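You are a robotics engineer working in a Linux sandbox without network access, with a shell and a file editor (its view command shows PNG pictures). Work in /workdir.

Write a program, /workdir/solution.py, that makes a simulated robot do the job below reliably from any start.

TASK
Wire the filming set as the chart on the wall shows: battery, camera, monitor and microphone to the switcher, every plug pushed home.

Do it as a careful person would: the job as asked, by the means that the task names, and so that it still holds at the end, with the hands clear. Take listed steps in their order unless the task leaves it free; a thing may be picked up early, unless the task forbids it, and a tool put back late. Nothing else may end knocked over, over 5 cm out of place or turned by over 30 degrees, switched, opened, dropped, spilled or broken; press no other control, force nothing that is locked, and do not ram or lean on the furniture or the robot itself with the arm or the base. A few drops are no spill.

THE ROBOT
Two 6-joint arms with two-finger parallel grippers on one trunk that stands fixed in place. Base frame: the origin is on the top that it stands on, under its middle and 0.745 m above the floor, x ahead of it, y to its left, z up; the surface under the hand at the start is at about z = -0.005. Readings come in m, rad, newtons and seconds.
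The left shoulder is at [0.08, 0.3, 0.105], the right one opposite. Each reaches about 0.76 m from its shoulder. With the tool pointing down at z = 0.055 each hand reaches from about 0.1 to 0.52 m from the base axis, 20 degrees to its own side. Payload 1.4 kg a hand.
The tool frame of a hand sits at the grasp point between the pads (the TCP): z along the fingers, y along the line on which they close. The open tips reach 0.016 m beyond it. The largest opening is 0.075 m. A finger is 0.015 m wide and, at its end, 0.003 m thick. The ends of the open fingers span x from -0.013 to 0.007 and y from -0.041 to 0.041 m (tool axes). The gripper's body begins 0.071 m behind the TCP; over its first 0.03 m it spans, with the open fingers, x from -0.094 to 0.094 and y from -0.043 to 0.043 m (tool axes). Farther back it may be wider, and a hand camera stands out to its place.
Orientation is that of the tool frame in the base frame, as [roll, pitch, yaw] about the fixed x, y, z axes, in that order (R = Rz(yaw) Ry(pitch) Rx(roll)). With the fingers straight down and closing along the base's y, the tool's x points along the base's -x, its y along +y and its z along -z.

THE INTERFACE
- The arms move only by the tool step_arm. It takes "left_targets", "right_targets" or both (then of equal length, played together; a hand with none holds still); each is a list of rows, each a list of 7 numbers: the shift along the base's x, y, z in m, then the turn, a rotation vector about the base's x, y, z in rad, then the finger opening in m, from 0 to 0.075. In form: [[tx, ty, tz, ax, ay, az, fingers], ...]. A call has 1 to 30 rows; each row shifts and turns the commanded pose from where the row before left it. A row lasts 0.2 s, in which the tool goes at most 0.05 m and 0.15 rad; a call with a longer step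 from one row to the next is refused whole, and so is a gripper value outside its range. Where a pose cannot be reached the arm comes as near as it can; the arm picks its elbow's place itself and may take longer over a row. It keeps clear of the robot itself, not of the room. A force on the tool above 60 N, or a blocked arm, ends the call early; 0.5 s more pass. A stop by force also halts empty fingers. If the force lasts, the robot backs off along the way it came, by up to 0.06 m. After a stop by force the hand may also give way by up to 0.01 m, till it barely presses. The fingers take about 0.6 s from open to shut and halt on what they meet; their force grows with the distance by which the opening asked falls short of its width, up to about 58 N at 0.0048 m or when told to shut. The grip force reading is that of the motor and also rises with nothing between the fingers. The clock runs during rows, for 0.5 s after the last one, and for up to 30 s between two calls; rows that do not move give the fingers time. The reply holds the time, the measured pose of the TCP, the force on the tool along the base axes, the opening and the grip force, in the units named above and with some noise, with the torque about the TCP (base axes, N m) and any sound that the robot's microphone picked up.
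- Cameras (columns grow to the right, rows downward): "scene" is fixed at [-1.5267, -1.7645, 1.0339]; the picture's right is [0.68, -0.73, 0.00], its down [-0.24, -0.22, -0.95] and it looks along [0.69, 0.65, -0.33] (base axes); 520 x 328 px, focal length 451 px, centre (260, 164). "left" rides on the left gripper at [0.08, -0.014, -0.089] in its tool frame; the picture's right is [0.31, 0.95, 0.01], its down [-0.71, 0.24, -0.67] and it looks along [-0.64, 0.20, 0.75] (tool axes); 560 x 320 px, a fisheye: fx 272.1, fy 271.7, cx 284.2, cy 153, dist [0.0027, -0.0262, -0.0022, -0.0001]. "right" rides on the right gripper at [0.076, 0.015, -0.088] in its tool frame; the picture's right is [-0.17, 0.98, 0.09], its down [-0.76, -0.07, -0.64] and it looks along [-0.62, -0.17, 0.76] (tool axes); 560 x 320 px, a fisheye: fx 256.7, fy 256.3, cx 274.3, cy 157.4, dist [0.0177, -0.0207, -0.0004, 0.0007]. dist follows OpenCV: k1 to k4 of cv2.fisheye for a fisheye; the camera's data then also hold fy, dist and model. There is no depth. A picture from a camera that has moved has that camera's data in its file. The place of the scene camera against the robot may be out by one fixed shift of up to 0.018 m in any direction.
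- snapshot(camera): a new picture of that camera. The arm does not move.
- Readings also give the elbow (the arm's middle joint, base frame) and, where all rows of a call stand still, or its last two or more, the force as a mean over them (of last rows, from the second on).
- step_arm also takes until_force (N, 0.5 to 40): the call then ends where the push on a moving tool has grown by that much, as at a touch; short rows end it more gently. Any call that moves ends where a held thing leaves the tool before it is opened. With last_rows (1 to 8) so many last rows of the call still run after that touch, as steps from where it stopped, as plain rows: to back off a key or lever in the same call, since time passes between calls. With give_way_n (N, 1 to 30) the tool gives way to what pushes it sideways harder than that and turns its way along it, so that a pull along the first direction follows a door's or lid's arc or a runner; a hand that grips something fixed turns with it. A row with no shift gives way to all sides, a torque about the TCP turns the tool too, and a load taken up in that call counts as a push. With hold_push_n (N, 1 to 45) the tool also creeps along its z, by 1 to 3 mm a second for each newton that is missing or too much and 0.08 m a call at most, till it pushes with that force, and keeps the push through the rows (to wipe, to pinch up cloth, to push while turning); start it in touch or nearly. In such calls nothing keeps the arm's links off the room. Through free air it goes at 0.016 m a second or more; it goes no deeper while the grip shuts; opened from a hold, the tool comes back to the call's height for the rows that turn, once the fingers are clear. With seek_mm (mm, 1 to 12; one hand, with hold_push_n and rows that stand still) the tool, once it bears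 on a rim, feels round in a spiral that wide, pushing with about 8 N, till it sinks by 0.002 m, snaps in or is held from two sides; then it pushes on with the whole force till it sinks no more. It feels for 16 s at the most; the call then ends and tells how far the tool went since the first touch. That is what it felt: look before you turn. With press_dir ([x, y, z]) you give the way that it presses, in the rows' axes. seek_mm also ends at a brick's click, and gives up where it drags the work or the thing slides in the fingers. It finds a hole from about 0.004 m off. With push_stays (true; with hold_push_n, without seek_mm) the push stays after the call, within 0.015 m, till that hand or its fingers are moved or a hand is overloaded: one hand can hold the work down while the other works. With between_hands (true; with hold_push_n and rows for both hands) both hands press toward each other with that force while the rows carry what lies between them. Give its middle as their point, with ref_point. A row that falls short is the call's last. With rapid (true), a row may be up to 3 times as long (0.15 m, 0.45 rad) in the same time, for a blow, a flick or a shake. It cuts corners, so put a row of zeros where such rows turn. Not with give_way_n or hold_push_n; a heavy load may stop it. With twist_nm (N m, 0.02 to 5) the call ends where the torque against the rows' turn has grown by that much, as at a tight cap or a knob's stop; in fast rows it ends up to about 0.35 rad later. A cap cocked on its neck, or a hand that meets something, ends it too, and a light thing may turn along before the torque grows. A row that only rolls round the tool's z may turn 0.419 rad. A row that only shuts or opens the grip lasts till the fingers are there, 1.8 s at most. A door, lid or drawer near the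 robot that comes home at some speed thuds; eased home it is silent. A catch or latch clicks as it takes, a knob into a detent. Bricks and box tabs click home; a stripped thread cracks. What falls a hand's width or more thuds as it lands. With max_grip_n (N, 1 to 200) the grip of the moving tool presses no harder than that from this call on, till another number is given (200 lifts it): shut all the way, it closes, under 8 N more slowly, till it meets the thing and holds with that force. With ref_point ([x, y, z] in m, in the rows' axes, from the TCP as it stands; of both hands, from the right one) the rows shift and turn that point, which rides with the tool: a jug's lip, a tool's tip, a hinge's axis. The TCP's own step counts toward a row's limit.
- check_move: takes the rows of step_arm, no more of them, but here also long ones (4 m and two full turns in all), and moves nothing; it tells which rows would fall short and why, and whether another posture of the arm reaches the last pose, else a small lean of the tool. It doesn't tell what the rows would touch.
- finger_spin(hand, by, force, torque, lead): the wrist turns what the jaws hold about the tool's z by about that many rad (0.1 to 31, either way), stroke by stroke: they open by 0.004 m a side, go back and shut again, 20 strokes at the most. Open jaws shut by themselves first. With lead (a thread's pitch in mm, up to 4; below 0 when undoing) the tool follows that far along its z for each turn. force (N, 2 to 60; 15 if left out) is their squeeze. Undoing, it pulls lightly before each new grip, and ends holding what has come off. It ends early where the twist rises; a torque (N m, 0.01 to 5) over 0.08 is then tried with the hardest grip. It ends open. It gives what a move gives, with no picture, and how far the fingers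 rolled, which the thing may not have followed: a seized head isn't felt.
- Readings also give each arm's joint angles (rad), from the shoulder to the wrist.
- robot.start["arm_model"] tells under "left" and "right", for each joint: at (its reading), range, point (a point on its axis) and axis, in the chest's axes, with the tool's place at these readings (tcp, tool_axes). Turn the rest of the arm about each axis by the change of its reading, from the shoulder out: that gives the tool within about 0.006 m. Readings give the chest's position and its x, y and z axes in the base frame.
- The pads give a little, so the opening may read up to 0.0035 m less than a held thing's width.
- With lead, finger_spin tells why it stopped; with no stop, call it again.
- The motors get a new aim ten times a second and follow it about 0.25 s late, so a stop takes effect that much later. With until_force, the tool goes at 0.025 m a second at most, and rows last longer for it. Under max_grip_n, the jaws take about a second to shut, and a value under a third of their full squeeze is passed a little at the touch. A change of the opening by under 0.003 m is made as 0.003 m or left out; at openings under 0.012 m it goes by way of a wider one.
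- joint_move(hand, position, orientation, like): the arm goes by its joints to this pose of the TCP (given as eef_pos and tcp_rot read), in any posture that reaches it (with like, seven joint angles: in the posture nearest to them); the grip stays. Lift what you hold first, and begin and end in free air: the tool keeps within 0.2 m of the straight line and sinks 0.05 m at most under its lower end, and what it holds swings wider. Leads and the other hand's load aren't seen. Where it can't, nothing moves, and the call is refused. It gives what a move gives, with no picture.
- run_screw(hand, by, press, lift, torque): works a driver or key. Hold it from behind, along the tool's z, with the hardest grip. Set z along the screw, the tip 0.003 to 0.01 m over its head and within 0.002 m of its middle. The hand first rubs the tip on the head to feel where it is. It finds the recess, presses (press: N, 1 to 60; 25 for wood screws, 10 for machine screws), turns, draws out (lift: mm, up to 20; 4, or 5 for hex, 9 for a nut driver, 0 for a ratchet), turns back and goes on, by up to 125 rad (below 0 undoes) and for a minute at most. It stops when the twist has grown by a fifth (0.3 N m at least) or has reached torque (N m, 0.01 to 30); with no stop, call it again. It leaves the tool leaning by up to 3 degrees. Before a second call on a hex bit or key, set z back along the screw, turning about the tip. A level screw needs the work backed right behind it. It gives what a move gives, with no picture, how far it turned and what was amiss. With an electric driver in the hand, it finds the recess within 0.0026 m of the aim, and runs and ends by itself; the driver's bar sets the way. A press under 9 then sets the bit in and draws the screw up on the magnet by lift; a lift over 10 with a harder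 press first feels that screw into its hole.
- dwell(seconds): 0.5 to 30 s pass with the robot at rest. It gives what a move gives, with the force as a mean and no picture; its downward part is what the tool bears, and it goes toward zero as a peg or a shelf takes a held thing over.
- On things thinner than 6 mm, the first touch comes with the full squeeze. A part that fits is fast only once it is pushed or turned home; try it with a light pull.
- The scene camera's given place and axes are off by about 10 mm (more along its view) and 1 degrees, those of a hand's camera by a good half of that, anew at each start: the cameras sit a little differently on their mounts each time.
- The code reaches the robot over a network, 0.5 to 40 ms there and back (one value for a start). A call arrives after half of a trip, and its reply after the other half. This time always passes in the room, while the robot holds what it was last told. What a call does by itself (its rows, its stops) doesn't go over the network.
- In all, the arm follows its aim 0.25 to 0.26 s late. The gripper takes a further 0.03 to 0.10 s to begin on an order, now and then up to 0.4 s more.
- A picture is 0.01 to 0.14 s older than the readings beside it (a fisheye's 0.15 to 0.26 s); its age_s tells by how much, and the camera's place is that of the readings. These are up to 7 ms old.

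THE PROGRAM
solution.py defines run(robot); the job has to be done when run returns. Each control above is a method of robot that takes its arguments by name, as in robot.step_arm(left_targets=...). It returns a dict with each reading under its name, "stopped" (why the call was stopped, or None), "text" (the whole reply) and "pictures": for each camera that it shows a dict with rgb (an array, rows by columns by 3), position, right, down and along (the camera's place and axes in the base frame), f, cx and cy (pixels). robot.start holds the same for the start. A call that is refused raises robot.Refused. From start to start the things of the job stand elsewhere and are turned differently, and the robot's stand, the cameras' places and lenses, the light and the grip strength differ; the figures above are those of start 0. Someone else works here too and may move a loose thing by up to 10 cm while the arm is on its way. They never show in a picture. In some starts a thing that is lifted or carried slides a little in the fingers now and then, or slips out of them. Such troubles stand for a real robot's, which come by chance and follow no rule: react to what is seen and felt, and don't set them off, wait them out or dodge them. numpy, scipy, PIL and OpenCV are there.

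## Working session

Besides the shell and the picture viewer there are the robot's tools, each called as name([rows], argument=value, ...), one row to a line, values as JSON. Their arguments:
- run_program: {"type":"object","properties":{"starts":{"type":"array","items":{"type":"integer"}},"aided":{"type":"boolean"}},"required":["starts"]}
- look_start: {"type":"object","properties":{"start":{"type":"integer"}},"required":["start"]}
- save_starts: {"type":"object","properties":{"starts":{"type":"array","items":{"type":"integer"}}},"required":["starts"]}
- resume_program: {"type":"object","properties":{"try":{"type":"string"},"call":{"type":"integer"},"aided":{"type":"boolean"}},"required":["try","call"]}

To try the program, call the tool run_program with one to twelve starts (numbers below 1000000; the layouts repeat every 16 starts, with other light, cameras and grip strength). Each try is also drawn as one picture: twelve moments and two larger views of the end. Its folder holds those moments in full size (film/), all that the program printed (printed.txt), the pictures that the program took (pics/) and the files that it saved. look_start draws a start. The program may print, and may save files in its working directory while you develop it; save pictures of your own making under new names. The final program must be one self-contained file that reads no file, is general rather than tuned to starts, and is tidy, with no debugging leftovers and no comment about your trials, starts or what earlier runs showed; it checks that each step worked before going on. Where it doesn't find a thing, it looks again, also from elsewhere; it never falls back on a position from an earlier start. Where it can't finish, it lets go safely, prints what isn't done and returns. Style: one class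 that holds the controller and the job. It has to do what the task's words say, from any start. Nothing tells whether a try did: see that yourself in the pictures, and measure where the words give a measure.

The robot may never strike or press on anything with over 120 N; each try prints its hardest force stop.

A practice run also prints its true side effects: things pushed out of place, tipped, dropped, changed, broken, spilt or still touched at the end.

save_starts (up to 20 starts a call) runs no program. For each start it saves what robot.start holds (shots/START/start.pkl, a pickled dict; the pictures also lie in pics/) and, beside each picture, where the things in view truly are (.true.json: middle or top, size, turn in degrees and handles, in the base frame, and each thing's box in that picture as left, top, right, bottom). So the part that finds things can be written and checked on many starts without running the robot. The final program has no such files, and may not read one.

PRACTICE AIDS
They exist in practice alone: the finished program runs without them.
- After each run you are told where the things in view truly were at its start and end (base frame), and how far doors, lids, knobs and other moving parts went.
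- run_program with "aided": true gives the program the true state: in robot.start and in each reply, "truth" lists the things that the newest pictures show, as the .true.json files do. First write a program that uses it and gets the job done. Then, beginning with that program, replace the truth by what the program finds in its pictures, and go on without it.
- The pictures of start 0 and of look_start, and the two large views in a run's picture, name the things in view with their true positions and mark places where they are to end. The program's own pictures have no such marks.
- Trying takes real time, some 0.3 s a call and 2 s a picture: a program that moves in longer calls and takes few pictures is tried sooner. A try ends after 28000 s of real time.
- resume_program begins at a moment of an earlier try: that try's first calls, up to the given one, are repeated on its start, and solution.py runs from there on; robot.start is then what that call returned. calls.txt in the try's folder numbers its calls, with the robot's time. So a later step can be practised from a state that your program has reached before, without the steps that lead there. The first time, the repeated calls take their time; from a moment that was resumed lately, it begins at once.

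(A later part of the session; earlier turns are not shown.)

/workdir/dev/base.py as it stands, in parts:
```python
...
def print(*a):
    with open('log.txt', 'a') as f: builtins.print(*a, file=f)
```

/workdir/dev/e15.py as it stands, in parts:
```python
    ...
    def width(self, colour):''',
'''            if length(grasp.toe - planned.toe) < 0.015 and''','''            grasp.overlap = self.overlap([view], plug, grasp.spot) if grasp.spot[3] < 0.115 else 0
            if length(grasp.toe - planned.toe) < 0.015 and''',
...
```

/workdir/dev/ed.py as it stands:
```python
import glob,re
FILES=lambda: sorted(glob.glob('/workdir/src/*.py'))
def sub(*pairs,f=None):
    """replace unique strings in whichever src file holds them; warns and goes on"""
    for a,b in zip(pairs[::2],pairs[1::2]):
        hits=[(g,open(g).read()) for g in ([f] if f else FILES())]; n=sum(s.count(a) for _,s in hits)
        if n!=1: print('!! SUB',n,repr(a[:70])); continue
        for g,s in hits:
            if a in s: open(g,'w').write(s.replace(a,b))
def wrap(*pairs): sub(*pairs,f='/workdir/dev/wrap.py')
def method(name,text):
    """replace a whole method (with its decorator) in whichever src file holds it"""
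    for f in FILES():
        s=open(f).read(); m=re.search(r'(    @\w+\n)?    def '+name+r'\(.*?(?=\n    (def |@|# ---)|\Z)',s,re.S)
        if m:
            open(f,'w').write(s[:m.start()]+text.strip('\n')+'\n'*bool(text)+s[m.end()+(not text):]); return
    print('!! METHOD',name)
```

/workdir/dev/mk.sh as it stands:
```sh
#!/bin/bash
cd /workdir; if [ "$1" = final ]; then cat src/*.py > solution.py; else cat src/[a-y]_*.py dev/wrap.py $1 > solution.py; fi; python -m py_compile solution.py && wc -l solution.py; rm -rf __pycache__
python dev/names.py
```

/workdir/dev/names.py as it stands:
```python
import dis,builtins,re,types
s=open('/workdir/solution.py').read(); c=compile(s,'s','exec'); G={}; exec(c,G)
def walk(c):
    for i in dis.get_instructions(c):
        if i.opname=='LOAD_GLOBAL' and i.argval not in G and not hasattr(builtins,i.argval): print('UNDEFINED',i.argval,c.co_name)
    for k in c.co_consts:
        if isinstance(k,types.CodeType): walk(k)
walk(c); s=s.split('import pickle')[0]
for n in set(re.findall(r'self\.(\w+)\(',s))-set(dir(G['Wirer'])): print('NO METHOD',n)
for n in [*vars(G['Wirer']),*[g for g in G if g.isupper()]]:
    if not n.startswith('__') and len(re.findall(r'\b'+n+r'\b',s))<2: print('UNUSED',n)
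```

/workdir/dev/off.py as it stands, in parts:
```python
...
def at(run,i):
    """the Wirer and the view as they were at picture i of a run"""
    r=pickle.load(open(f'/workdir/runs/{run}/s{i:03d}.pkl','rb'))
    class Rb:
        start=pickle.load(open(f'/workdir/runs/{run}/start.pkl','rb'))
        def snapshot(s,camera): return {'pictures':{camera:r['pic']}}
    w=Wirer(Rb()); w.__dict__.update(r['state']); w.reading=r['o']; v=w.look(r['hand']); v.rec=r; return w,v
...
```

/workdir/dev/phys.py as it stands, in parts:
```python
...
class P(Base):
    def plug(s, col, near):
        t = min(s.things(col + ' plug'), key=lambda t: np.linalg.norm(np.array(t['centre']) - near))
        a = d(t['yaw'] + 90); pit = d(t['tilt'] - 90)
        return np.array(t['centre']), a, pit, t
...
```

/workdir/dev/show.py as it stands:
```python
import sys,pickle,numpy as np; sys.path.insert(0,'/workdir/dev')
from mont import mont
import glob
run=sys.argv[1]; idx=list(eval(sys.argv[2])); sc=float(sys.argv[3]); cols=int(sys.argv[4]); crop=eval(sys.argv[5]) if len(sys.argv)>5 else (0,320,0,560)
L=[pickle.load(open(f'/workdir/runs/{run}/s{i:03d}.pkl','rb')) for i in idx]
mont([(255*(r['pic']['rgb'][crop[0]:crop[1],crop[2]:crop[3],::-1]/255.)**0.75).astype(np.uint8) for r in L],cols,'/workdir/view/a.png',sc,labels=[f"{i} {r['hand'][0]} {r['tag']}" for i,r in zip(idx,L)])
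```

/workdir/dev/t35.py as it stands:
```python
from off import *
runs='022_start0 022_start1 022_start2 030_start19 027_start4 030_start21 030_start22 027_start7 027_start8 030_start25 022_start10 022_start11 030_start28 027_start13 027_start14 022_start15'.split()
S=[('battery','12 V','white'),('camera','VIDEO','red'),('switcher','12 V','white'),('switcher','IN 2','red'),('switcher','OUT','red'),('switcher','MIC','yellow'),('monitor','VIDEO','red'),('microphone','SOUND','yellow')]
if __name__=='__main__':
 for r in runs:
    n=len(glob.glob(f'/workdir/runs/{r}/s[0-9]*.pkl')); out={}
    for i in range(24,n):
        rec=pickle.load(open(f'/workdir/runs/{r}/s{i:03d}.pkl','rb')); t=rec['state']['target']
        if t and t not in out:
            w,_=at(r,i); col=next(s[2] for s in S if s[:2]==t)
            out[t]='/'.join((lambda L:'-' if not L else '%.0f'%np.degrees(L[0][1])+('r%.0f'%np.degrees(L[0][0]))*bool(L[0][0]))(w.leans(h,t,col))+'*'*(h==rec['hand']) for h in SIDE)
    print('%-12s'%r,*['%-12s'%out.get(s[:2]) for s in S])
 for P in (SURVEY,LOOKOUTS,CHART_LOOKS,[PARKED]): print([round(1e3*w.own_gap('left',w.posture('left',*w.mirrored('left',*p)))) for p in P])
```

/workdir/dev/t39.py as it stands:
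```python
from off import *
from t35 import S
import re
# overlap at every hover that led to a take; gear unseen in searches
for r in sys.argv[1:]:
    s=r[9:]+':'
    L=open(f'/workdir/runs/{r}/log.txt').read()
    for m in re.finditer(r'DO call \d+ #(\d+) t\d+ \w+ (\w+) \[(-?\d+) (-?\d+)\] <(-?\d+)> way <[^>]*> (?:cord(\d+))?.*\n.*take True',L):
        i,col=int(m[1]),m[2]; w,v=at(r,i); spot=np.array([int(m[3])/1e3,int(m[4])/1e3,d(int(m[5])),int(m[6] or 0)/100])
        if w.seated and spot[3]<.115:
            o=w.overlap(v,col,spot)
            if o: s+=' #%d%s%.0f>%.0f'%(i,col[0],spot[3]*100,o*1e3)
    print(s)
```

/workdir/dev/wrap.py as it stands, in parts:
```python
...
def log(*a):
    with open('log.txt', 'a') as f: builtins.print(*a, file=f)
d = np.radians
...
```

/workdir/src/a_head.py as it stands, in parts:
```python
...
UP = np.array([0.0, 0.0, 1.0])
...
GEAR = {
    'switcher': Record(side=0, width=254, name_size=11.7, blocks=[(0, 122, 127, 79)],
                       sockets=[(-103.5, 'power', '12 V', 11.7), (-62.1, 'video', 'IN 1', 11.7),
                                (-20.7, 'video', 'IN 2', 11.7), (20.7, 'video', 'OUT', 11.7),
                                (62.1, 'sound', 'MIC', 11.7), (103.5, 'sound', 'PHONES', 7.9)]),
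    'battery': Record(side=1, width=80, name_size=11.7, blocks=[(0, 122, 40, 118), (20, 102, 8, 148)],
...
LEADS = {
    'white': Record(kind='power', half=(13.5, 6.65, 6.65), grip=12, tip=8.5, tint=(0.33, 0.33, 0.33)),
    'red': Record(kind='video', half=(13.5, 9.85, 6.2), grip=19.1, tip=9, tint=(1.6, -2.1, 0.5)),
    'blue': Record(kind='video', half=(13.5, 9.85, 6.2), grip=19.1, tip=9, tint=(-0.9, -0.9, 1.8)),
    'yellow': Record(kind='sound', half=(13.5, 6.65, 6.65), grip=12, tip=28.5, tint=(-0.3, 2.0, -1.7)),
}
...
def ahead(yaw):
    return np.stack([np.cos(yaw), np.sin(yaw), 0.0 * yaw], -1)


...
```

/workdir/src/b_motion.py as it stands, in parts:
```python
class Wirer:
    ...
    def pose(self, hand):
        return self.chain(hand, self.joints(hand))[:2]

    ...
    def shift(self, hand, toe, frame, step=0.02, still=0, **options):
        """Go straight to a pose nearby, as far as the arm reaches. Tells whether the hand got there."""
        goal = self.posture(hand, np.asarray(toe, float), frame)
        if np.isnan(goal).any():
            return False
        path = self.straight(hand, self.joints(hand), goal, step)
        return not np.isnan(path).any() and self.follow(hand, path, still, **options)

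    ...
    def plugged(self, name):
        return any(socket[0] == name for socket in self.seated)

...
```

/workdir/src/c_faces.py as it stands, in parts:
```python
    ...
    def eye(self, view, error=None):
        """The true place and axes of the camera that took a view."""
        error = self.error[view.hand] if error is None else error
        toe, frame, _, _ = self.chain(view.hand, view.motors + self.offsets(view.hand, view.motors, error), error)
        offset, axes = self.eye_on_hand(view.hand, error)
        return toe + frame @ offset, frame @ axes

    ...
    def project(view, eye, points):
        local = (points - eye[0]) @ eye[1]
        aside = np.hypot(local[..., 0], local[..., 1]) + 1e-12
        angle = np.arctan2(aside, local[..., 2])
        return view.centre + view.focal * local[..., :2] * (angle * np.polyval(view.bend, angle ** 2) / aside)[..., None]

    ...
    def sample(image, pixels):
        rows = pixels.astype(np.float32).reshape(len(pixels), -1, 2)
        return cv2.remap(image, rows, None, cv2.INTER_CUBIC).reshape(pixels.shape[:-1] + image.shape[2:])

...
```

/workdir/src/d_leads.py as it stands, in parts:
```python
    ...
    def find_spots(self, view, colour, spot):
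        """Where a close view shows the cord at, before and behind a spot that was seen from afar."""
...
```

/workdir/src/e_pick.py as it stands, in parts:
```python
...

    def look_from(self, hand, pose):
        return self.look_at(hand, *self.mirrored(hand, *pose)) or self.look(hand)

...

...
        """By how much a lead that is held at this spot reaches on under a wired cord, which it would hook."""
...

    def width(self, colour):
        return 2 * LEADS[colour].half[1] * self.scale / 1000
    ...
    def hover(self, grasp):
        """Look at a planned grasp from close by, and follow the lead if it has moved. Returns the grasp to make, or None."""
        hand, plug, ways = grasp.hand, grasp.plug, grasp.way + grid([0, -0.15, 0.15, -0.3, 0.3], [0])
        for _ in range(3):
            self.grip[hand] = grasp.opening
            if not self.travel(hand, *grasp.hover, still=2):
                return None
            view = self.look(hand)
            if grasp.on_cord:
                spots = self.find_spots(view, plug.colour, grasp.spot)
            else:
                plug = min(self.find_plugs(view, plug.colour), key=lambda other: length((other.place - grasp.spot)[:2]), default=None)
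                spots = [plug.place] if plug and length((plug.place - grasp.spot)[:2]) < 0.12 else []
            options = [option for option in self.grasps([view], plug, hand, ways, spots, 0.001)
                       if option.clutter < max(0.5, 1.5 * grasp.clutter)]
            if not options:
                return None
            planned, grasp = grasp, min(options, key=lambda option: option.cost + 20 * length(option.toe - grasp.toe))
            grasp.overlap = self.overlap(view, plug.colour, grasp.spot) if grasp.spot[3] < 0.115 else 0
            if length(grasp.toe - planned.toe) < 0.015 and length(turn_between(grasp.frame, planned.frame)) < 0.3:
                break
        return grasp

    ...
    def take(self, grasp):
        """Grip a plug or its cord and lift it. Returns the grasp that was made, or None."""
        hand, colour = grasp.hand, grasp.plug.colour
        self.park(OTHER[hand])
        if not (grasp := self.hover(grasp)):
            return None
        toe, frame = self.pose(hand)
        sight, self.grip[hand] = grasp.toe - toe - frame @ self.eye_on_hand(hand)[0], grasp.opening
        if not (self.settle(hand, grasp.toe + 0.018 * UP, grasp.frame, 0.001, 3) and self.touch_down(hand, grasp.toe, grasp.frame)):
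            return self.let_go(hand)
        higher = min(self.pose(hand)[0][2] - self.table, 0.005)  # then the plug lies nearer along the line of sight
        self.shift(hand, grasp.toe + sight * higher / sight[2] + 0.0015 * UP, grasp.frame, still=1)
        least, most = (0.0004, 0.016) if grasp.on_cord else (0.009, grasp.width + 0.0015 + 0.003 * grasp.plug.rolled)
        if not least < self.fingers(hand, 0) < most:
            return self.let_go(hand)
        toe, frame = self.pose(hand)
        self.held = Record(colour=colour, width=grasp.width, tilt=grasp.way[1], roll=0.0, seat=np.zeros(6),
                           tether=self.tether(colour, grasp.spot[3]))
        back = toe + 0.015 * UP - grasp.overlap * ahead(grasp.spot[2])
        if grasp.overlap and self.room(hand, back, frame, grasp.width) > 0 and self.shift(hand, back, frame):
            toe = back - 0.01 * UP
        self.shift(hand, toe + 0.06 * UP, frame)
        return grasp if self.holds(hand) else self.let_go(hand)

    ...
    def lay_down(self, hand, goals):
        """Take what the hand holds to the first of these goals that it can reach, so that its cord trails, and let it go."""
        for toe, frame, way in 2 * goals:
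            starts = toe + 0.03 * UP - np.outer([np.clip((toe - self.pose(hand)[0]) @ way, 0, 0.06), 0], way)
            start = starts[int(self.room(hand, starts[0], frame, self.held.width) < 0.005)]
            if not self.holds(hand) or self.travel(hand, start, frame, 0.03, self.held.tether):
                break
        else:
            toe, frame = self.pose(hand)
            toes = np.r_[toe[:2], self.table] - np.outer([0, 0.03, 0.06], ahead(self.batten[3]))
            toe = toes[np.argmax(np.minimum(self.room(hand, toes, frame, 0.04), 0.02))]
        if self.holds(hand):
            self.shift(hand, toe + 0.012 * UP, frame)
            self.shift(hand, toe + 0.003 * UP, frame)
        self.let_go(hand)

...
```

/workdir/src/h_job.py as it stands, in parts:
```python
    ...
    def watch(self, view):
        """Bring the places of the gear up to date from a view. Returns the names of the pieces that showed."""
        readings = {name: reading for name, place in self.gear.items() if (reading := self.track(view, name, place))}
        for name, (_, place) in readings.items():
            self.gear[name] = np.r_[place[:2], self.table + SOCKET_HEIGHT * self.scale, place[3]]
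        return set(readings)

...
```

```bash
cd /workdir/dev && grep -c "def overlap\|def hands_for\|def advance\|def strength" ../src/*.py | grep -v :0; cat > e16.py <<'E'
from ed import *
method('overlap','''
    def overlap(self, view, colour, spot):
        """By how much a lead that is held at this spot reaches on under a wired cord, which it would hook."""
        tip = (LEADS[colour].half[0] + LEADS[colour].tip + 8) * self.scale / 1000
        backs, crossed = np.arange(0, spot[3] + tip - 0.005, 0.002), False
        line = np.r_[spot[:2], self.table + 0.005] + np.outer(spot[3] + tip - backs, ahead(spot[2]))
        pixels = self.project(view, self.eye(view), line + np.outer([0, 0.009, -0.009], ahead(spot[2] + np.pi / 2))[:, None])
        for wired in set(self.seated.values()) - {colour}:
            paint = self.sample(self.paint(view)[wired], pixels)
            crossed |= np.minimum(paint[0], cv2.dilate(paint[1:], np.ones((3, 11)))[0]) > 0.6
        return np.max(backs * crossed)
''')
sub('self.overlap([view], plug, grasp.spot)','self.overlap(view, plug.colour, grasp.spot)')
E
python e16.py; sed -i 's/w.overlap(\[v\],Record(colour=col),spot)/w.overlap(v,col,spot)/' t39.py; OMP_NUM_THREADS=1 python t39.py 032_start{16,17,18,20,23,24,25,26,27,29,31} 030_start{19,21,22,28} | tr '\n' ' '; python show.py 032_start24 "[76,87,78]" 0.75 3
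```

```text
../src/e_pick.py:1
../src/f_insert.py:2
../src/h_job.py:1
16: 17: 18: 20: 23: #76r4>26 24: #72w9>82 #76w8>86 25: #51b0>18 #64b4>34 26: 27: 29: #48w4>32 #154w4>22 31: #66r0>4 19: #47r6>60 #60w4>42 21: 22: #115w8>30 28: #100r4>42 
```

View /workdir/view/a.png

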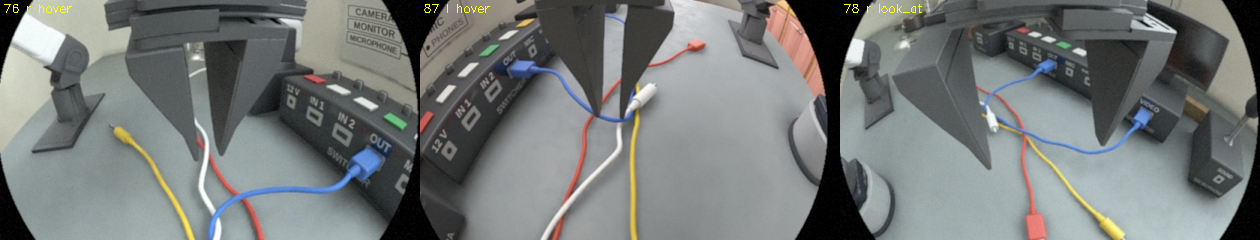

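```bash
cd /workdir/dev && OMP_NUM_THREADS=1 python - <<'E' 2>/dev/null
from off import *
ims=[]
for r,i,sp,wc in (('032_start27',63,[.307,.134,d(76),.04],'red'),('032_start29',48,[.351,.167,d(86),.04],'blue')):
    w,v=at(r,i); spot=w.find_spots(v,'white',np.array(sp))[0]; print(spot*1e3,w.overlap(v,'white',spot))
    line=np.r_[spot[:2],w.table+.005]+np.outer(np.arange(0,.07,.005),ahead(spot[2])); px=w.project(v,w.eye(v),line+np.outer([0,.009,-.009],ahead(spot[2]+np.pi/2))[:,None]).reshape(-1,2).astype(int)
    a=np.ascontiguousarray(v.rgb[...,::-1]); b=np.ascontiguousarray(255*np.dstack([v.paints['white'],.3*v.bare,v.paints[wc]]))
    for p in px: a[p[1],p[0]]=b[p[1],p[0]]=(0,255,0)
    c=px.mean(0).astype(int); s=np.s_[c[1]-50:c[1]+50,c[0]-50:c[0]+50]; ims+=[a[s],b[s]]
cv2.imwrite('../view/a.png',cv2.resize(np.hstack(ims),None,fx=2.5,fy=2.5))
E
```

```text
[ 303.6   134.85 1326.45   40.  ] 0.028
[ 347.01  167.28 1431.17   40.  ] 0.032
```

View /workdir/view/a.png

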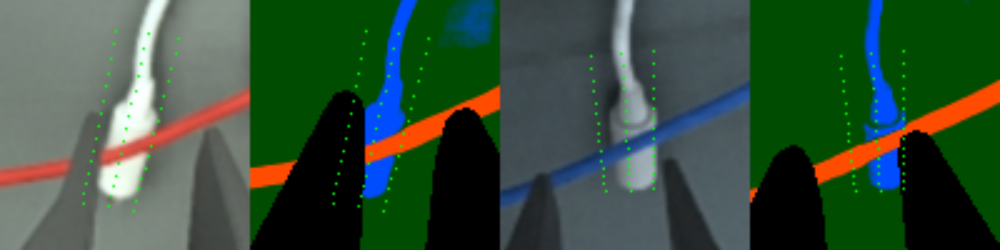

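```bash
cd /workdir/dev && cat > e17.py <<'E'
from ed import *
sub('''        back = toe + 0.015 * UP - grasp.overlap * ahead(grasp.spot[2])''','''        back = toe + 0.01 * UP - (grasp.overlap + 0.015) * ahead(grasp.spot[2])''',
'''            toe = back - 0.01 * UP
''','''            toe = back
''',
'''            self.shift(hand, toe + 0.012 * UP, frame)
            self.shift(hand, toe + 0.003 * UP, frame)
''','''            if not self.shift(hand, toe + 0.012 * UP, frame, until_force=8):
                toe = np.r_[self.pose(hand)[0][:2], toe[2]]
            self.shift(hand, toe + 0.003 * UP, frame)
''')
E
python e17.py; cat > t40.py <<'E'
from off import *
import re
for r in sys.argv[1:]:
    s=r[9:]+':'; L=open(f'/workdir/runs/{r}/log.txt').read()
    for m in re.finditer(r' search #(\d+)',L):
        i=int(m[1])-1; seen=set(); n=0
        while n<10:
            w,v=at(r,i)
            if v.rec['tag'] not in('look_at','look_from'): break
            seen|=w.watch(v); i-=1; n+=1
        s+=' %d%s'%(n,''.join(dict(switcher='S',battery='B',camera='C',monitor='M',microphone='U')[g].swapcase() if not w.plugged(g) else dict(switcher='S',battery='B',camera='C',monitor='M',microphone='U')[g] for g in GEAR if g not in seen))
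    print(s)
E
OMP_NUM_THREADS=1 python t40.py 032_start{24,27,29,18}; cat res.py; cat body_blue.py
```

```text
24: 10 10 10 10 1u 1bm 1bm 4 1u 10 1sbM 1SbM 4b 1Bu 1SBM 10B 1Bu 1Bu 1SBM 1SBM 1BM 1BU 1SBM 1BU 1BcU
27: 10 10b 2bcm 2bcM 1Mu 1cu 10C 5C 1SCMu 1SCu 1Cu 1bCu 1BCu 2BCM 10BC 2BCu 3BCM 1BCM
29: 10 10 10 1cmu 4 4C 4C 10C 1SCmU 1bC 1bC 4BC 4BC 10BC 1BC 2BC 2BCmU 10BC 1BC 1BCmU 1SBC 5BC 1BCmU
18: 10 10 10 5 1bm 1cu 2bM 1bM 1bM 1cu 10 1bM 1cu 1cu 10 4b 1BM 1Bcu 4B 1BM 1BM
"""res.py RUN PIC BODYFILE: a dev solution that starts with the state saved at picture PIC"""
import sys,pickle,base64,glob,subprocess
run,i,body=sys.argv[1],int(sys.argv[2]),open(sys.argv[3]).read()
r=pickle.load(open(f'/workdir/runs/{run}/s{i:03d}.pkl','rb')); st=pickle.load(open(f'/workdir/runs/{run}/start.pkl','rb'))
blob=base64.b64encode(pickle.dumps((st,r['state']))).decode()
open('/tmp/res_tail.py','w').write(f'''
def run(robot):
    import base64
    st, state = pickle.loads(base64.b64decode("{blob}")); p = Proxy.__new__(Proxy); p.__dict__.update(r=robot, start=st, Refused=robot.Refused, truth=robot.start.get('truth') or [], calls=0, moves=[], last={{}})
    pickle.dump(st, open('start.pkl', 'wb')); w = Dev(p); w.__dict__.update(state); w.reading = robot.start; w.aim = {{h: w.motors(h) for h in SIDE}}; w.gs = w.td = ''
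    try: body(w, p)
    except Exception: log(traceback.format_exc()); print('EXCEPTION')
    pickle.dump(w.robot.moves, open('moves.pkl', 'wb')); log('END seated', len(w.seated), 'calls', p.calls)
{body}''')
subprocess.run(['/workdir/dev/mk.sh','/tmp/res_tail.py']); print('picture at call',r['call'])
def body(w, p):
    n = [0]; ol = w.open_links
    def few(l): n[0] += 1; return ol(l) if n[0] < 6 else {}
    w.open_links = few
    w.wire([(('monitor', 'VIDEO'), ('switcher', 'OUT'))])
```

```bash
cd /workdir && ls src dev && wc -l src/*.py && cat dev/mk.sh
```

```text
dev:
base.py
blk.pkl
body_blue.py
body_blue2.py
body_check.py
body_gear.py
body_shove.py
e1.py
e10.py
e11.py
e12.py
e13.py
e14.py
e15.py
e16.py
e17.py
e2.py
e3.py
e4.py
e5.py
e6.py
e7.py
e8.py
e9.py
ed.py
faces.py
feas.py
geo.py
lay.py
layouts.pkl
lg.sh
lg2.sh
m_003.pkl
m_004_start12.pkl
m_004_start6.pkl
mk.sh
mock.py
mont.py
names.py
off.py
phys.py
reached.pkl
res.py
show.py
t1.py
t10.py
t11.py
t12.py
t13.py
t14.py
t15.py
t16.py
t17.py
t18.py
t19.py
t2.py
t20.py
t21.py
t22.py
t23.py
t24.py
t25.py
t26.py
t3.py
t30.py
t31.py
t32.py
t33.py
t34.py
t35.py
t36.py
t37.py
t38.py
t39.py
t4.py
t40.py
t5.py
t6.py
t7.py
t8.py
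t9.py
tilt.py
tr.py
wrap.py
wrap0.py

src:
a_head.py
b_motion.py
c_faces.py
d_leads.py
d_wall.py
e_pick.py
f_insert.py
g_gear.py
h_job.py
z_main.py
   184 src/a_head.py
   270 src/b_motion.py
   249 src/c_faces.py
   185 src/d_leads.py
    42 src/d_wall.py
   240 src/e_pick.py
   221 src/f_insert.py
   102 src/g_gear.py
   194 src/h_job.py
     4 src/z_main.py
  1691 total
#!/bin/bash
cd /workdir; if [ "$1" = final ]; then cat src/*.py > solution.py; else cat src/[a-y]_*.py dev/wrap.py $1 > solution.py; fi; python -m py_compile solution.py && wc -l solution.py; rm -rf __pycache__
python dev/names.py
```

```bash
cd /workdir && cat src/a_head.py src/b_motion.py
```

```text
"""Wire the filming set: battery, camera, monitor and microphone to the switcher."""
from collections import Counter
from functools import partial
from itertools import product
from types import SimpleNamespace as Record

import cv2
import numpy as np
from scipy.spatial.transform import Rotation

UP = np.array([0.0, 0.0, 1.0])
SIDE = {'left': 1, 'right': -1}
OTHER = {'left': 'right', 'right': 'left'}

# The arms. A hand's position is that of its toe: the rear corner of the fingertips.
AXES = np.array([[0, 0, 1], [0, 1, 0], [0, 1, 0], [0, 1, 0], [-1, 0, 0], [0, 0, 1]], float)
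TOE = np.array([0.0065, 0.0, 0.014])
LINKS = np.array([[0.02, 0, 0], [0, 0, 0.264], [-0.06, 0, 0.245], [0, 0, 0.0741], [0, 0, 0],
                  TOE + [0.0442, 0, 0.1662]])
LOWEST = np.array([-2.583, -1.536, 0.035, -1.536, -1.536, -2.059])
HIGHEST = np.array([2.583, 2.059, 3.054, 1.536, 1.536, 2.059])
STIFFNESS = np.array([170.0, 260.0, 260.0, 14.0, 14.0, 6.0])
# An arm's errors: six joint zeros, the camera's turn and shift on its mount, three sags, the foot's shift.
NO_ERROR = np.zeros(18)
USUAL_ERROR = np.r_[np.zeros(12), 0.037, -0.04, 0.14, 0.002, 0, 0.003]
ERROR_SPREAD = np.r_[0.012, 0.012, 0.014, 0.04, 0.03, 0.035, [0.007] * 3, [0.005] * 3, 0.015, 0.04, 0.07, 0.003, 0.003, 0.004]
# The readings are about right in the middle of an arm's reach, so its foot makes up for the joint zeros.
FOOT_PER_ZERO = np.array([[0, -0.015, 0.24, 0.254, 0, 0], [-0.29, 0, 0, 0, -0.18, -0.05], [0, 0.27, 0.21, -0.05, 0, 0]])
WIDE = 0.075
PAD = np.array([-0.009, 0.0, -0.008])  # the middle of the pads, from the toe
# A fingertip's corners, from the toe: the toe, its outside, up the back, the front corner, up the front.
FINGERTIP = np.array([[0, 0, 0], [0, 2, 0], [0, 5.5, -22], [-13, 0, 0], [-22, 0, -12]]) / 1000
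# Balls that cover a finger and the rest of the hand: x, y, z in the tool frame, radius (mm).
FINGER_BALLS = np.array([[5, 1.5, 13.5, 2.5], [-5, 1.5, 13.5, 2.5], [3, 3, -2, 4], [-17, 3, -2, 4],
                         [1, 6, -20, 6], [-29, 6, -20, 6], [-41, 8, -34, 8], [-4, 12, -50, 12],
                         [-30, 12, -46, 12], [-53, 11, -48, 11], [-68, 11, -59, 11]]) / 1000
HAND_BALLS = np.array([[-5, 35, -76, 16], [-5, -35, -76, 16], [-66, 35, -76, 16], [-66, -35, -76, 16],
                       [-36, 35, -76, 16], [-36, -35, -76, 16], [-76, 0, -98, 20], [-44, 0, -110, 34],
                       [25, 0, -105, 16], [55, 0, -102, 16]]) / 1000
# The wider balls round the left hand's camera and rail that the robot won't let near its own arm.
GUARD_BALLS = np.array([[82, -21, -121, 21], [0, 53, -57, 10], [0, -53, -57, 10]]) / 1000

# The gear, in mm at nominal size, with the side on which to look for it first.
# Blocks: from and to behind the face, half width, height.
SOCKET_HEIGHT, DEPTH = 0.041, 0.122
GEAR = {
    'switcher': Record(side=0, width=254, name_size=11.7, blocks=[(0, 122, 127, 79)],
                       sockets=[(-103.5, 'power', '12 V', 11.7), (-62.1, 'video', 'IN 1', 11.7),
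                                (-20.7, 'video', 'IN 2', 11.7), (20.7, 'video', 'OUT', 11.7),
                                (62.1, 'sound', 'MIC', 11.7), (103.5, 'sound', 'PHONES', 7.9)]),
    'battery': Record(side=1, width=80, name_size=11.7, blocks=[(0, 122, 40, 118), (20, 102, 8, 148)],
                      sockets=[(0, 'power', '12 V', 11.7)]),
    'camera': Record(side=1, width=94, name_size=11.7, blocks=[(0, 122, 47, 68), (0, 20, 20, 129), (20, 110, 42, 146)],
                     sockets=[(0, 'video', 'VIDEO', 10.7)]),
    'monitor': Record(side=-1, width=100, name_size=11.7, blocks=[(0, 122, 50, 68), (35, 95, 78, 194)],
                      sockets=[(0, 'video', 'VIDEO', 10.7)]),
    'microphone': Record(side=-1, width=80, name_size=9.5, blocks=[(0, 122, 40, 68), (20, 110, 20, 210)],
                         sockets=[(0, 'sound', 'SOUND', 9.1)]),
}
# Where a piece can be lifted, in m: behind the face, height, width; and the hand's possible turns against it.
HANDLES = {'camera': (0.03, 0.118, 0.058, [0, 180]), 'battery': (0.062, 0.136, 0.011, [0, 180]),
           'microphone': (0.052, 0.168, 0.035, range(-90, 91, 15))}
LETTER_WIDTH = dict.fromkeys('ABCDHNRU', 0.722) | dict.fromkeys('EPSVXY', 0.667) | {
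    'G': 0.778, 'I': 0.278, 'L': 0.611, 'M': 0.833, 'O': 0.778, 'T': 0.611, 'W': 0.944, '1': 0.556, '2': 0.556, ' ': 0.278}
DOTS = 8  # per mm, in the drawings of the faces

# The chart, in mm to the right of and below its first socket label: its bounds, and its texts with their x, y and size.
CHART = (-304, -96, 88, 192)
CHART_HEADINGS = [('LIVE AT SIX', -192, -73.5, 35.5), ('WIRING', 1, -74, 37), ('SWITCHER', 16.5, -32.5, 21.5)]
CHART_LABELS = [('12 V', 0, 0, 31), ('IN 1', -3, 34.5, 29), ('IN 2', -2, 69, 30), ('OUT', 1.5, 103.5, 30),
                ('MIC', -2, 138, 30), ('PHONES', 23.5, 172.5, 25)]
CHART_NAMES = {'battery': 25, 'camera': 25, 'monitor': 25, 'microphone': 20}
# The batten that backs the gear: its middle, ahead and to the left of the chart's first label, and half its length.
BATTEN, BATTEN_HALF = np.array([-0.168, 0.068, 0.0]), 0.407

# The leads, in mm at nominal size: half sizes of a plug's body, the opening of fingers that hold it square,
# the length of its metal tip, and the mix of red, green and blue that brings out its colour.
LEADS = {
    'white': Record(kind='power', half=(13.5, 6.65, 6.65), grip=12, tip=8.5, tint=(0.33, 0.33, 0.33)),
    'red': Record(kind='video', half=(13.5, 9.85, 6.2), grip=19.1, tip=9, tint=(1.6, -2.1, 0.5)),
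    'blue': Record(kind='video', half=(13.5, 9.85, 6.2), grip=19.1, tip=9, tint=(-0.9, -0.9, 1.8)),
    'yellow': Record(kind='sound', half=(13.5, 6.65, 6.65), grip=12, tip=28.5, tint=(-0.3, 2.0, -1.7)),
}
FLAT_SPREAD = np.array([0.008, 0.008, np.pi, 0, 0, 0])  # x, y, yaw, rise, roll and gap to the table of a loose plug
ASKEW_SPREAD = np.array([0.004, 0.004, 0.8, 0.3, 1.6, 0.025])  # the same where its cord holds it up
GRIP_POINT = np.array([-0.0085, 0.0, -0.005])  # the toe on a held plug, from the middle of its body
TILTS = np.radians([37, 43, 32, 48])
FIRM_TILTS = np.radians([56, 52, 48, 43, 37, 32])  # the flatter the hand lies, the harder its wrist can push
ROLLS = np.radians([40, -40])  # of the hand about a round plug
STANDOFF = 0.038  # how far short of home a plug is first brought
SEAT_SPREAD = np.array([0.003, 0.0005, 0.0015, 0.015, 0.07, 0.01])  # shifts, yaw, rise and roll of a held plug
SLIP_SPREAD = np.array([0.007, 0.0005, 0.005, 0.015, 0.22, 0.01])  # the same after it has slipped
DEEP_SEAT = np.array([-0.014, 0, 0.008, 0, 0, 0])  # where a plug sits that was gripped while its cord held it up
CORD_REACH = 0.375
LANE = 0.23  # how far ahead the leads lie best: clear of both the robot and the gear
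STEADY_PUSH, HARDEST_PUSH = 20, 40  # N; the arm bears more than the first only briefly
MOST_GIVE = 0.41  # rad; a joint that is held back by more counts as blocked
WIGGLE = 0.035 * np.array([[0, 0, 0], [0, 1, 0], [0, -1, 0], [0, 0, 1], [0, 0, -1], [0, 0, 0], [0, 0, 0]])
PROBES = [(0, 0), (0, 1.5), (0, -1.5), (1.5, 0), (-1.5, 0)]  # mm to the left and up

# Poses of the left hand for looking: x, y, z, yaw, tilt. The right hand takes their mirror images.
SURVEY = [(0.2, 0.3, 0.17, 5, 38), (0.19, 0.26, 0.16, -15, 8), (0.2, 0.1, 0.17, -35, 12),
          (0.22, 0.12, 0.13, 15, 38), (0.23, 0.03, 0.13, -30, 40)]
LOOKOUTS = [(0.22, 0.1, 0.12, -15, 0), (0.22, 0.16, 0.12, -60, 0), (0.22, 0.2, 0.12, 20, -5),
            (0.22, 0.34, 0.12, -60, 8), (0.24, 0.34, 0.12, 65, 0)]
# Looks at the ends of the row, from before the switcher's face: how far to the hand's side, and yaw.
SIDE_LOOKS = [(0.27, 55), (0.42, -20), (0.52, -45), (0.15, 60), (0.36, 25), (0.2, 0), (0.05, -20)]
CHART_LOOKS = [(0.3, 0.2, 0.2, 0, 55), (0.3, 0.1, 0.22, -20, 65), (0.32, 0.0, 0.2, 10, 55)]
PARKED = (0.16, 0.38, 0.22, 35, 35)
# Close views for the calibration: which piece, counted from the hand's side; yaw, tilt, roll, height.
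CLOSE_UPS = [(2, 0, 35, 25, 0.05), (2, 40, 25, -10, 0.06), (2, -50, 45, -20, 0.03), (1, 0, 30, -25, 0.05),
             (1, 30, 45, 10, 0.04), (0, 0, 35, 0, 0.05), (0, -30, 25, 20, 0.05)]


def turn(vector):
    """The rotation matrices of rotation vectors."""
    return Rotation.from_rotvec(np.reshape(vector, (-1, 3))).as_matrix().reshape(np.shape(vector) + (3,))


def turn_between(first, second):
    """The rotation vectors, in the base frame, that take one orientation to another."""
    return Rotation.from_matrix(second @ np.swapaxes(first, -1, -2)).as_rotvec()


def ahead(yaw):
    return np.stack([np.cos(yaw), np.sin(yaw), 0.0 * yaw], -1)


def bearing(vectors):
    return np.arctan2(vectors[..., 1], vectors[..., 0])


def nearest(angle, other):
    """An angle, with so many full turns that it comes nearest to another."""
    return other + (angle - other + np.pi) % (2 * np.pi) - np.pi


def heading(yaw, rise=0.0, roll=0.0):
    """Axes (ahead, left, up) that head along yaw, rolled about that way and then raised."""
    return turn(np.multiply.outer(yaw, UP)) @ turn(np.multiply.outer(roll, [1, 0, 0])) @ turn(np.multiply.outer(rise, [0, -1, 0]))


def attitude(yaw, tilt, roll=0.0):
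    """The orientation of a hand that heads along yaw with its fingers leaning forward by tilt."""
    return heading(yaw, tilt, roll) @ np.diag([-1.0, 1.0, -1.0])


def length(vectors):
    return np.linalg.norm(vectors, axis=-1)


def circle(count):
    angles = np.arange(count) * 2 * np.pi / count
    return np.stack([np.cos(angles), np.sin(angles)], -1)


def grid(*values):
    """All combinations of these values, one to a row."""
    return np.stack(np.meshgrid(*values, indexing='ij'), -1).reshape(-1, len(values))


def climb(score, start, spread, rounds=7, count=300):
    """Random search for the best score, narrowing round the best trials. Returns the score and its place."""
    random = np.random.default_rng(0)
    trials = start + spread * random.uniform(-1, 1, (3 * count, len(spread)))
    for _ in range(rounds):
        scores = score(trials)
        best = trials[np.argsort(-scores)[:20]]
        steps = best[random.integers(20, size=count)] - best[random.integers(20, size=count)]
        trials = np.vstack([best, best[random.integers(8, size=count)] + steps * random.random((count, 1))])
    return scores.max(), best[0]


def fit(misses, start, prior, spread, tolerances):
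    """Gauss-Newton fit near a prior. In each round, misses beyond that round's tolerance count less."""
    x = np.array(start, float)
    for tolerance in tolerances:
        miss = misses(x)
        slopes = np.array([misses(x + step) - miss for step in np.diag(spread) * 1e-3]) * 1e3
        weighted = slopes / (1 + (miss / tolerance) ** 2)
        x -= spread * np.linalg.solve(weighted @ slopes.T + np.eye(len(x)), weighted @ miss + (x - prior) / spread)
    return x


class Wirer:
    """Finds the gear and the leads with the hand cameras and plugs the leads in, one end at a time."""

    def __init__(self, robot):
        self.robot = robot
        self.reading = robot.start
        self.snaps = self.pops = 0
        self.error = {hand: NO_ERROR for hand in SIDE}
        self.grip = {hand: min(0.075, robot.start[hand + '_opening']) for hand in SIDE}
        self.aim = {hand: self.motors(hand) for hand in SIDE}
        self.table, self.scale = -0.005, 1.0
        self.gear = {}
        self.batten = None
        self.seated = {}
        self.stuck = set()
        self.astray = set()
        self.tried = Counter()
        self.held = None
        self.roll = 1.1
        self.toes = []
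        self.mounts = {hand: self.mount(hand) for hand in SIDE}
        self.drawings = {name: self.draw_face(name) for name in GEAR}

    # ---------------------------------------------------------------- kinematics

    def foot(self, hand, error):
        error = self.error[hand] if error is None else error
        return [0.06, 0.3 * SIDE[hand], 0.105] + FOOT_PER_ZERO @ error[:6] + error[15:]

    def chain(self, hand, joints, error=None):
        """Toe position, tool orientation, and the joints' points and axes, for one posture or many."""
        point = self.foot(hand, error) + np.zeros(joints.shape[:-1] + (1,))
        frame, points, axes = np.eye(3), [], []
        for i in range(6):
            frame = frame @ turn(joints[..., i, None] * AXES[i])
            points.append(point)
            axes.append(frame @ AXES[i])
            point = point + frame @ LINKS[i]
        return point, frame, np.stack(points, -2), np.stack(axes, -2)

    def posture(self, hand, toe, frame, error=None):
        """The joint angles for one pose or many; NaN where a pose is too far away."""
        wrist = toe - frame @ LINKS[5] - self.foot(hand, error)
        q1 = bearing(wrist)
        local = turn(-q1[..., None] * UP) @ frame
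        pitch = np.arctan2(local[..., 0, 2], local[..., 2, 2]) % (2 * np.pi)
        out = length(wrist[..., :2]) - LINKS[0, 0] - LINKS[3, 2] * np.sin(pitch)
        high = wrist[..., 2] - LINKS[3, 2] * np.cos(pitch)
        upper, fore = length(LINKS[1]), length(LINKS[2])
        cosine = (out ** 2 + high ** 2 - upper ** 2 - fore ** 2) / (2 * upper * fore)
        bend = np.arccos(np.where(np.abs(cosine) <= 1, cosine, np.nan))
        q2 = np.arctan2(out, high) - np.arctan2(fore * np.sin(bend), upper + fore * np.cos(bend))
        q3 = bend - np.arctan2(LINKS[2, 0], LINKS[2, 2])
        return np.stack([q1, q2, q3, pitch - q2 - q3, np.arcsin(np.clip(local[..., 1, 2], -1, 1)),
                         np.arctan2(local[..., 1, 0], local[..., 1, 1])], -1)

    def offsets(self, hand, joints, error=None):
        """By how much the joints truly differ from the motors' readings: zero errors and sag."""
        error = self.error[hand] if error is None else error
        _, frame, points, axes = self.chain(hand, joints)
        weight = points[..., 5:, :] + 0.05 * frame[..., None, :, 2]
        lever = np.sum(np.cross(weight - points, -UP) * axes, -1)
        return error[:6] + lever * np.r_[0, error[12], error[12], error[13], error[14], 0]

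    def motors(self, hand):
        frame = Rotation.from_euler('xyz', self.reading[hand + '_tcp_rot']).as_matrix()
        return self.posture(hand, self.reading[hand + '_eef_pos'] + frame @ TOE, frame, NO_ERROR)

    def joints(self, hand):
        motors = self.motors(hand)
        return motors + self.offsets(hand, motors)

    def pose(self, hand):
        return self.chain(hand, self.joints(hand))[:2]

    def leeway(self, hand, joints):
        """How far (rad) postures stay from the joints' ends and from a stretched elbow."""
        motors = joints - self.error[hand][:6]
        room = np.minimum(np.minimum(motors - LOWEST, HIGHEST - motors).min(-1), motors[..., 2] - 0.45)
        return np.nan_to_num(room, nan=-1.0)

    # ---------------------------------------------------------------- keeping clear

    def balls(self, hand, joints, opening):
        """Centres and radii of balls that cover the hand and the forearm."""
        toe, frame, points, axes = self.chain(hand, joints)
        finger = FINGER_BALLS + [0, opening / 2, 0, 0]
        own = np.vstack([finger, finger * [1, -1, 1, 1], HAND_BALLS, [0.088, -0.017 * SIDE[hand], -0.099, 0.016]])
        elbow, wrist, knuckle = points[..., 2, :], points[..., 3, :], points[..., 4, :]
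        arm = [knuckle, knuckle + 0.05 * axes[..., 4, :]] + [wrist + t * (elbow - wrist) for t in np.linspace(0, 1, 5)]
        centres = toe[..., None, :] + (own[:, :3] - TOE) @ np.swapaxes(frame, -1, -2)
        return np.concatenate([centres, np.stack(arm, -2)], -2), np.r_[own[:, 3], [0.04] * 2, [0.05] * 5]

    def blocks(self, names):
        """Upright boxes round pieces of gear: middle, half sizes and yaw."""
        boxes = []
        for name in names:
            place = self.gear[name]
            for front, back, half, top in np.array(GEAR[name].blocks) * self.scale / 1000:
                middle = np.r_[place[:2], self.table + top / 2] + ahead(place[3]) * (front + back) / 2
                boxes.append([*middle, (back - front) / 2, half, top / 2, place[3]])
        return boxes

    def obstacles(self, but=None):
        boxes = [[0, 0, 0.04, 0.045, 0.045, 0.06, 0], [-0.01, 0, 0.3, 0.025, 0.025, 0.3, 0]]
        for side in SIDE.values():
            boxes += [[0.06, 0.3 * side, 0, 0.038, 0.1, 0.02, 0], [0.068, 0.3 * side, 0.07, 0.044, 0.042, 0.08, 0]]
        for name, label in self.seated:
            yaw = self.gear[name][3]
            boxes += [[*(self.socket(name, label) - 0.02 * ahead(yaw)), 0.02, 0.01, 0.007, yaw]] * (name != but)
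        return np.array(boxes + self.blocks(name for name in self.gear if name != but))

    @staticmethod
    def distances(points, boxes):
        """The distances from points to boxes; the last axis runs over the boxes."""
        d = points[..., None, :] - boxes[:, :3]
        cos, sin = np.cos(boxes[:, 6]), np.sin(boxes[:, 6])
        out = np.abs(np.stack([d[..., 0] * cos + d[..., 1] * sin, d[..., 1] * cos - d[..., 0] * sin, d[..., 2]], -1))
        out -= boxes[:, 3:6]
        return length(np.maximum(out, 0)) + np.minimum(out.max(-1), 0)

    def own_gap(self, hand, joints):
        """How far the hand is from where the robot would hold it off its own upper arm, shoulder and foot."""
        toe, frame, points, _ = self.chain(hand, joints - self.error[hand][:6], NO_ERROR)
        guards = toe[..., None, :] + (GUARD_BALLS[:, :3] * [1, SIDE[hand], 1] - TOE) @ np.swapaxes(frame, -1, -2)
        arm = np.linspace(points[..., 1, :], points[..., 2, :], 12, axis=-2)
        base = np.array([[0.06, 0.3 * SIDE[hand], 0, *half, 0] for half in ([0, 0, 0.063], [0.038, 0.1, 0.02])])
        gaps = np.minimum(length(guards[..., None, :] - arm[..., None, :, :]).min(-1) - 0.045,
                          (self.distances(guards, base) - [0.062, 0.033]).min(-1))
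        return (gaps - GUARD_BALLS[:, 3]).min(-1)

    def clearance(self, hand, joints, opening, but=None, other_arm=True):
        """The gap between the arm in these postures and the gear, the seated plugs and the robot."""
        centres, radii = self.balls(hand, joints, opening)
        gap = np.minimum((self.distances(centres, self.obstacles(but)).min(-1) - radii).min(-1), self.own_gap(hand, joints))
        if other_arm:
            others, sizes = self.balls(OTHER[hand], self.joints(OTHER[hand]), self.grip[OTHER[hand]])
            gap = np.minimum(gap, (length(centres[..., None, :] - others) - sizes - radii[:, None]).min((-1, -2)) - 0.02)
        return gap

    # ---------------------------------------------------------------- moving

    def drive(self, hand, path, still=0, **options):
        """Send the motors through these angles, from where they were last told to be."""
        toes, frames, _, _ = self.chain(hand, np.vstack([self.aim[hand], *path]))
        tcps, steps = toes - frames @ TOE, []
        for i in range(len(path)):
            step = np.r_[tcps[i + 1] - tcps[i], turn_between(frames[i], frames[i + 1])]
            parts = int(max(length(step[:3]) / 0.049, length(step[3:]) / 0.148)) + 1
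            steps += [step / parts] * parts
        rows = [[*map(float, step), float(self.grip[hand])] for step in steps + [[0] * 6] * still]
        for first in range(0, len(rows), 30):
            self.reading = self.robot.step_arm(**{hand + '_targets': rows[first:first + 30]}, **options)
            self.listen(self.reading)
            if self.reading['stopped']:
                self.aim[hand] = self.motors(hand)
                return False
        if len(path):
            self.aim[hand] = path[-1]
        return True

    def listen(self, reply):
        """Count the sounds of plugs that snap home and that pop out."""
        self.snaps += str(reply.get('heard')).count('snap')
        self.pops += str(reply.get('heard')).count('pop')
        return reply

    def follow(self, hand, path, still=0, **options):
        """Move through free air along true joint angles."""
        self.aim[hand] = self.motors(hand)
        motors = path - self.offsets(hand, path - self.error[hand][:6])
        return self.drive(hand, np.clip(motors, LOWEST + 0.01, HIGHEST - 0.01), still, **options)

    def straight(self, hand, start, goal, step):
        """The postures on the toe's straight line between two postures, without the first."""
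        (toe, end), (frame, last), _, _ = self.chain(hand, np.array([start, goal]))
        spin = turn_between(frame, last)
        count = int(max(length(end - toe) / step, length(spin) / 0.12)) + 1
        share = np.arange(1, count + 1)[:, None] / count
        return self.posture(hand, toe + share * (end - toe), turn(share * spin) @ frame)

    def swing(self, hand, start, goal, step):
        """The postures between two postures as the joints turn evenly, without the first."""
        toes, frames, _, _ = self.chain(hand, np.linspace(start, goal, 11))
        count = int(10 * max(length(np.diff(toes, axis=0)).max() / step,
                             length(turn_between(frames[:-1], frames[1:])).max() / 0.12)) + 1
        return np.linspace(start, goal, count + 1)[1:]

    def route(self, hand, goal, step, tether=None):
        """A clear path to a posture, high above the leads. A tether (point, radius) keeps it within a cord's reach."""
        start, opening = self.joints(hand), max(self.grip[hand], self.reading[hand + '_opening'])
        ends = np.array([start, goal])
        toes, frames, _, _ = self.chain(hand, ends)
        stake, reach = tether or (toes[0], np.inf)
        reach = max(reach, length(toes - stake).max())
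        end_gaps = self.clearance(hand, ends, opening)
        end_room = min(0.03, self.leeway(hand, ends).min() - 0.005)
        if end_gaps[1] < -0.002 and self.clearance(hand, goal, self.grip[hand]) < -0.002:
            return None

        def clear(path):
            if self.leeway(hand, path).min() < end_room or np.abs(np.diff(path, axis=0)).max(initial=0) > 0.5:
                return False
            way = self.chain(hand, path)[0]
            if length(way - stake).max() > reach + 0.005:
                return False
            spans = length((way[:, None] - toes)[..., :2])
            centres, radii = self.balls(hand, path, opening)
            floor = np.minimum(self.table + 0.06, (toes[:, 2] - 0.02 + 0.3 * np.maximum(spans - 0.04, 0)).min(1))
            wanted = np.minimum(0.02, (end_gaps - 0.003 + 0.1 * spans).min(1))
            return np.all((centres[..., 2] - radii).min(1) > floor) and np.all(self.clearance(hand, path, opening) > wanted)

        lift = np.clip(self.table + 0.1 - toes[:, 2:], 0, 0.5 * length(toes[1, :2] - toes[0, :2]))
        tops = toes + lift * (0.5 * UP - 0.6 * frames[..., 2]) - stake
        raised = self.posture(hand, stake + tops * np.minimum(1, reach / length(tops))[:, None], frames)
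        raised = np.where(self.leeway(hand, raised)[:, None] > end_room, raised, ends)
        random = np.random.default_rng(0)
        for attempt in range(400):
            spread, leg = 0.1 + attempt / 600, self.swing if attempt else self.straight
            stops = [start, raised[0], raised[1], goal]
            if attempt > 1:
                stops[1:3] = [start + (goal - start) * share + random.normal([0, -spread, 0, 0, 0, 0], spread)
                              for share in ([0.5], [0.1, 0.9])[attempt % 2]]
            if clear(path := np.vstack([leg(hand, a, b, step) for a, b in zip(stops, stops[1:])])):
                return path
        return None

    def travel(self, hand, toe, frame, step=0.04, tether=None, still=1):
        """Go to a pose round whatever is in the way. Tells whether the hand got there."""
        goal = self.posture(hand, np.asarray(toe, float), frame)
        path = self.route(hand, goal, step, tether) if self.leeway(hand, goal) > 0 else None
        return path is not None and self.follow(hand, path, still) and length(self.pose(hand)[0] - toe) < 0.025

    def shift(self, hand, toe, frame, step=0.02, still=0, **options):
        """Go straight to a pose nearby, as far as the arm reaches. Tells whether the hand got there."""
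        goal = self.posture(hand, np.asarray(toe, float), frame)
        if np.isnan(goal).any():
            return False
        path = self.straight(hand, self.joints(hand), goal, step)
        return not np.isnan(path).any() and self.follow(hand, path, still, **options)

    def settle(self, hand, toe, frame, tolerance=0.0005, tries=5):
        """Correct the hand's pose until the soft joints have truly brought it there. Tells whether it came close."""
        for _ in range(tries):
            if length(self.pose(hand)[0] - toe) < tolerance:
                break
            if not self.shift(hand, toe, frame, still=1):
                return False
        return length(self.pose(hand)[0] - toe) < 0.005

    def room(self, hand, toes, frames, opening, but=None):
        """The gap that the arm has round it in these poses; below zero where it can't take them."""
        joints = self.posture(hand, toes, frames)
        leeway = self.leeway(hand, joints)
        gap = self.clearance(hand, np.nan_to_num(joints), opening, but, other_arm=False)
        return np.minimum(gap, (leeway - 0.01) * 0.2)

    def fingers(self, hand, opening):
        self.grip[hand] = opening
        self.drive(hand, [], still=2)
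        return self.reading[hand + '_opening']

    def plugged(self, name):
        return any(socket[0] == name for socket in self.seated)

    def socket(self, name, label):
        place = self.gear[name]
        across = next(socket[0] for socket in GEAR[name].sockets if socket[2] == label)
        return place[:3] + ahead(place[3] - np.pi / 2) * across * self.scale / 1000
```

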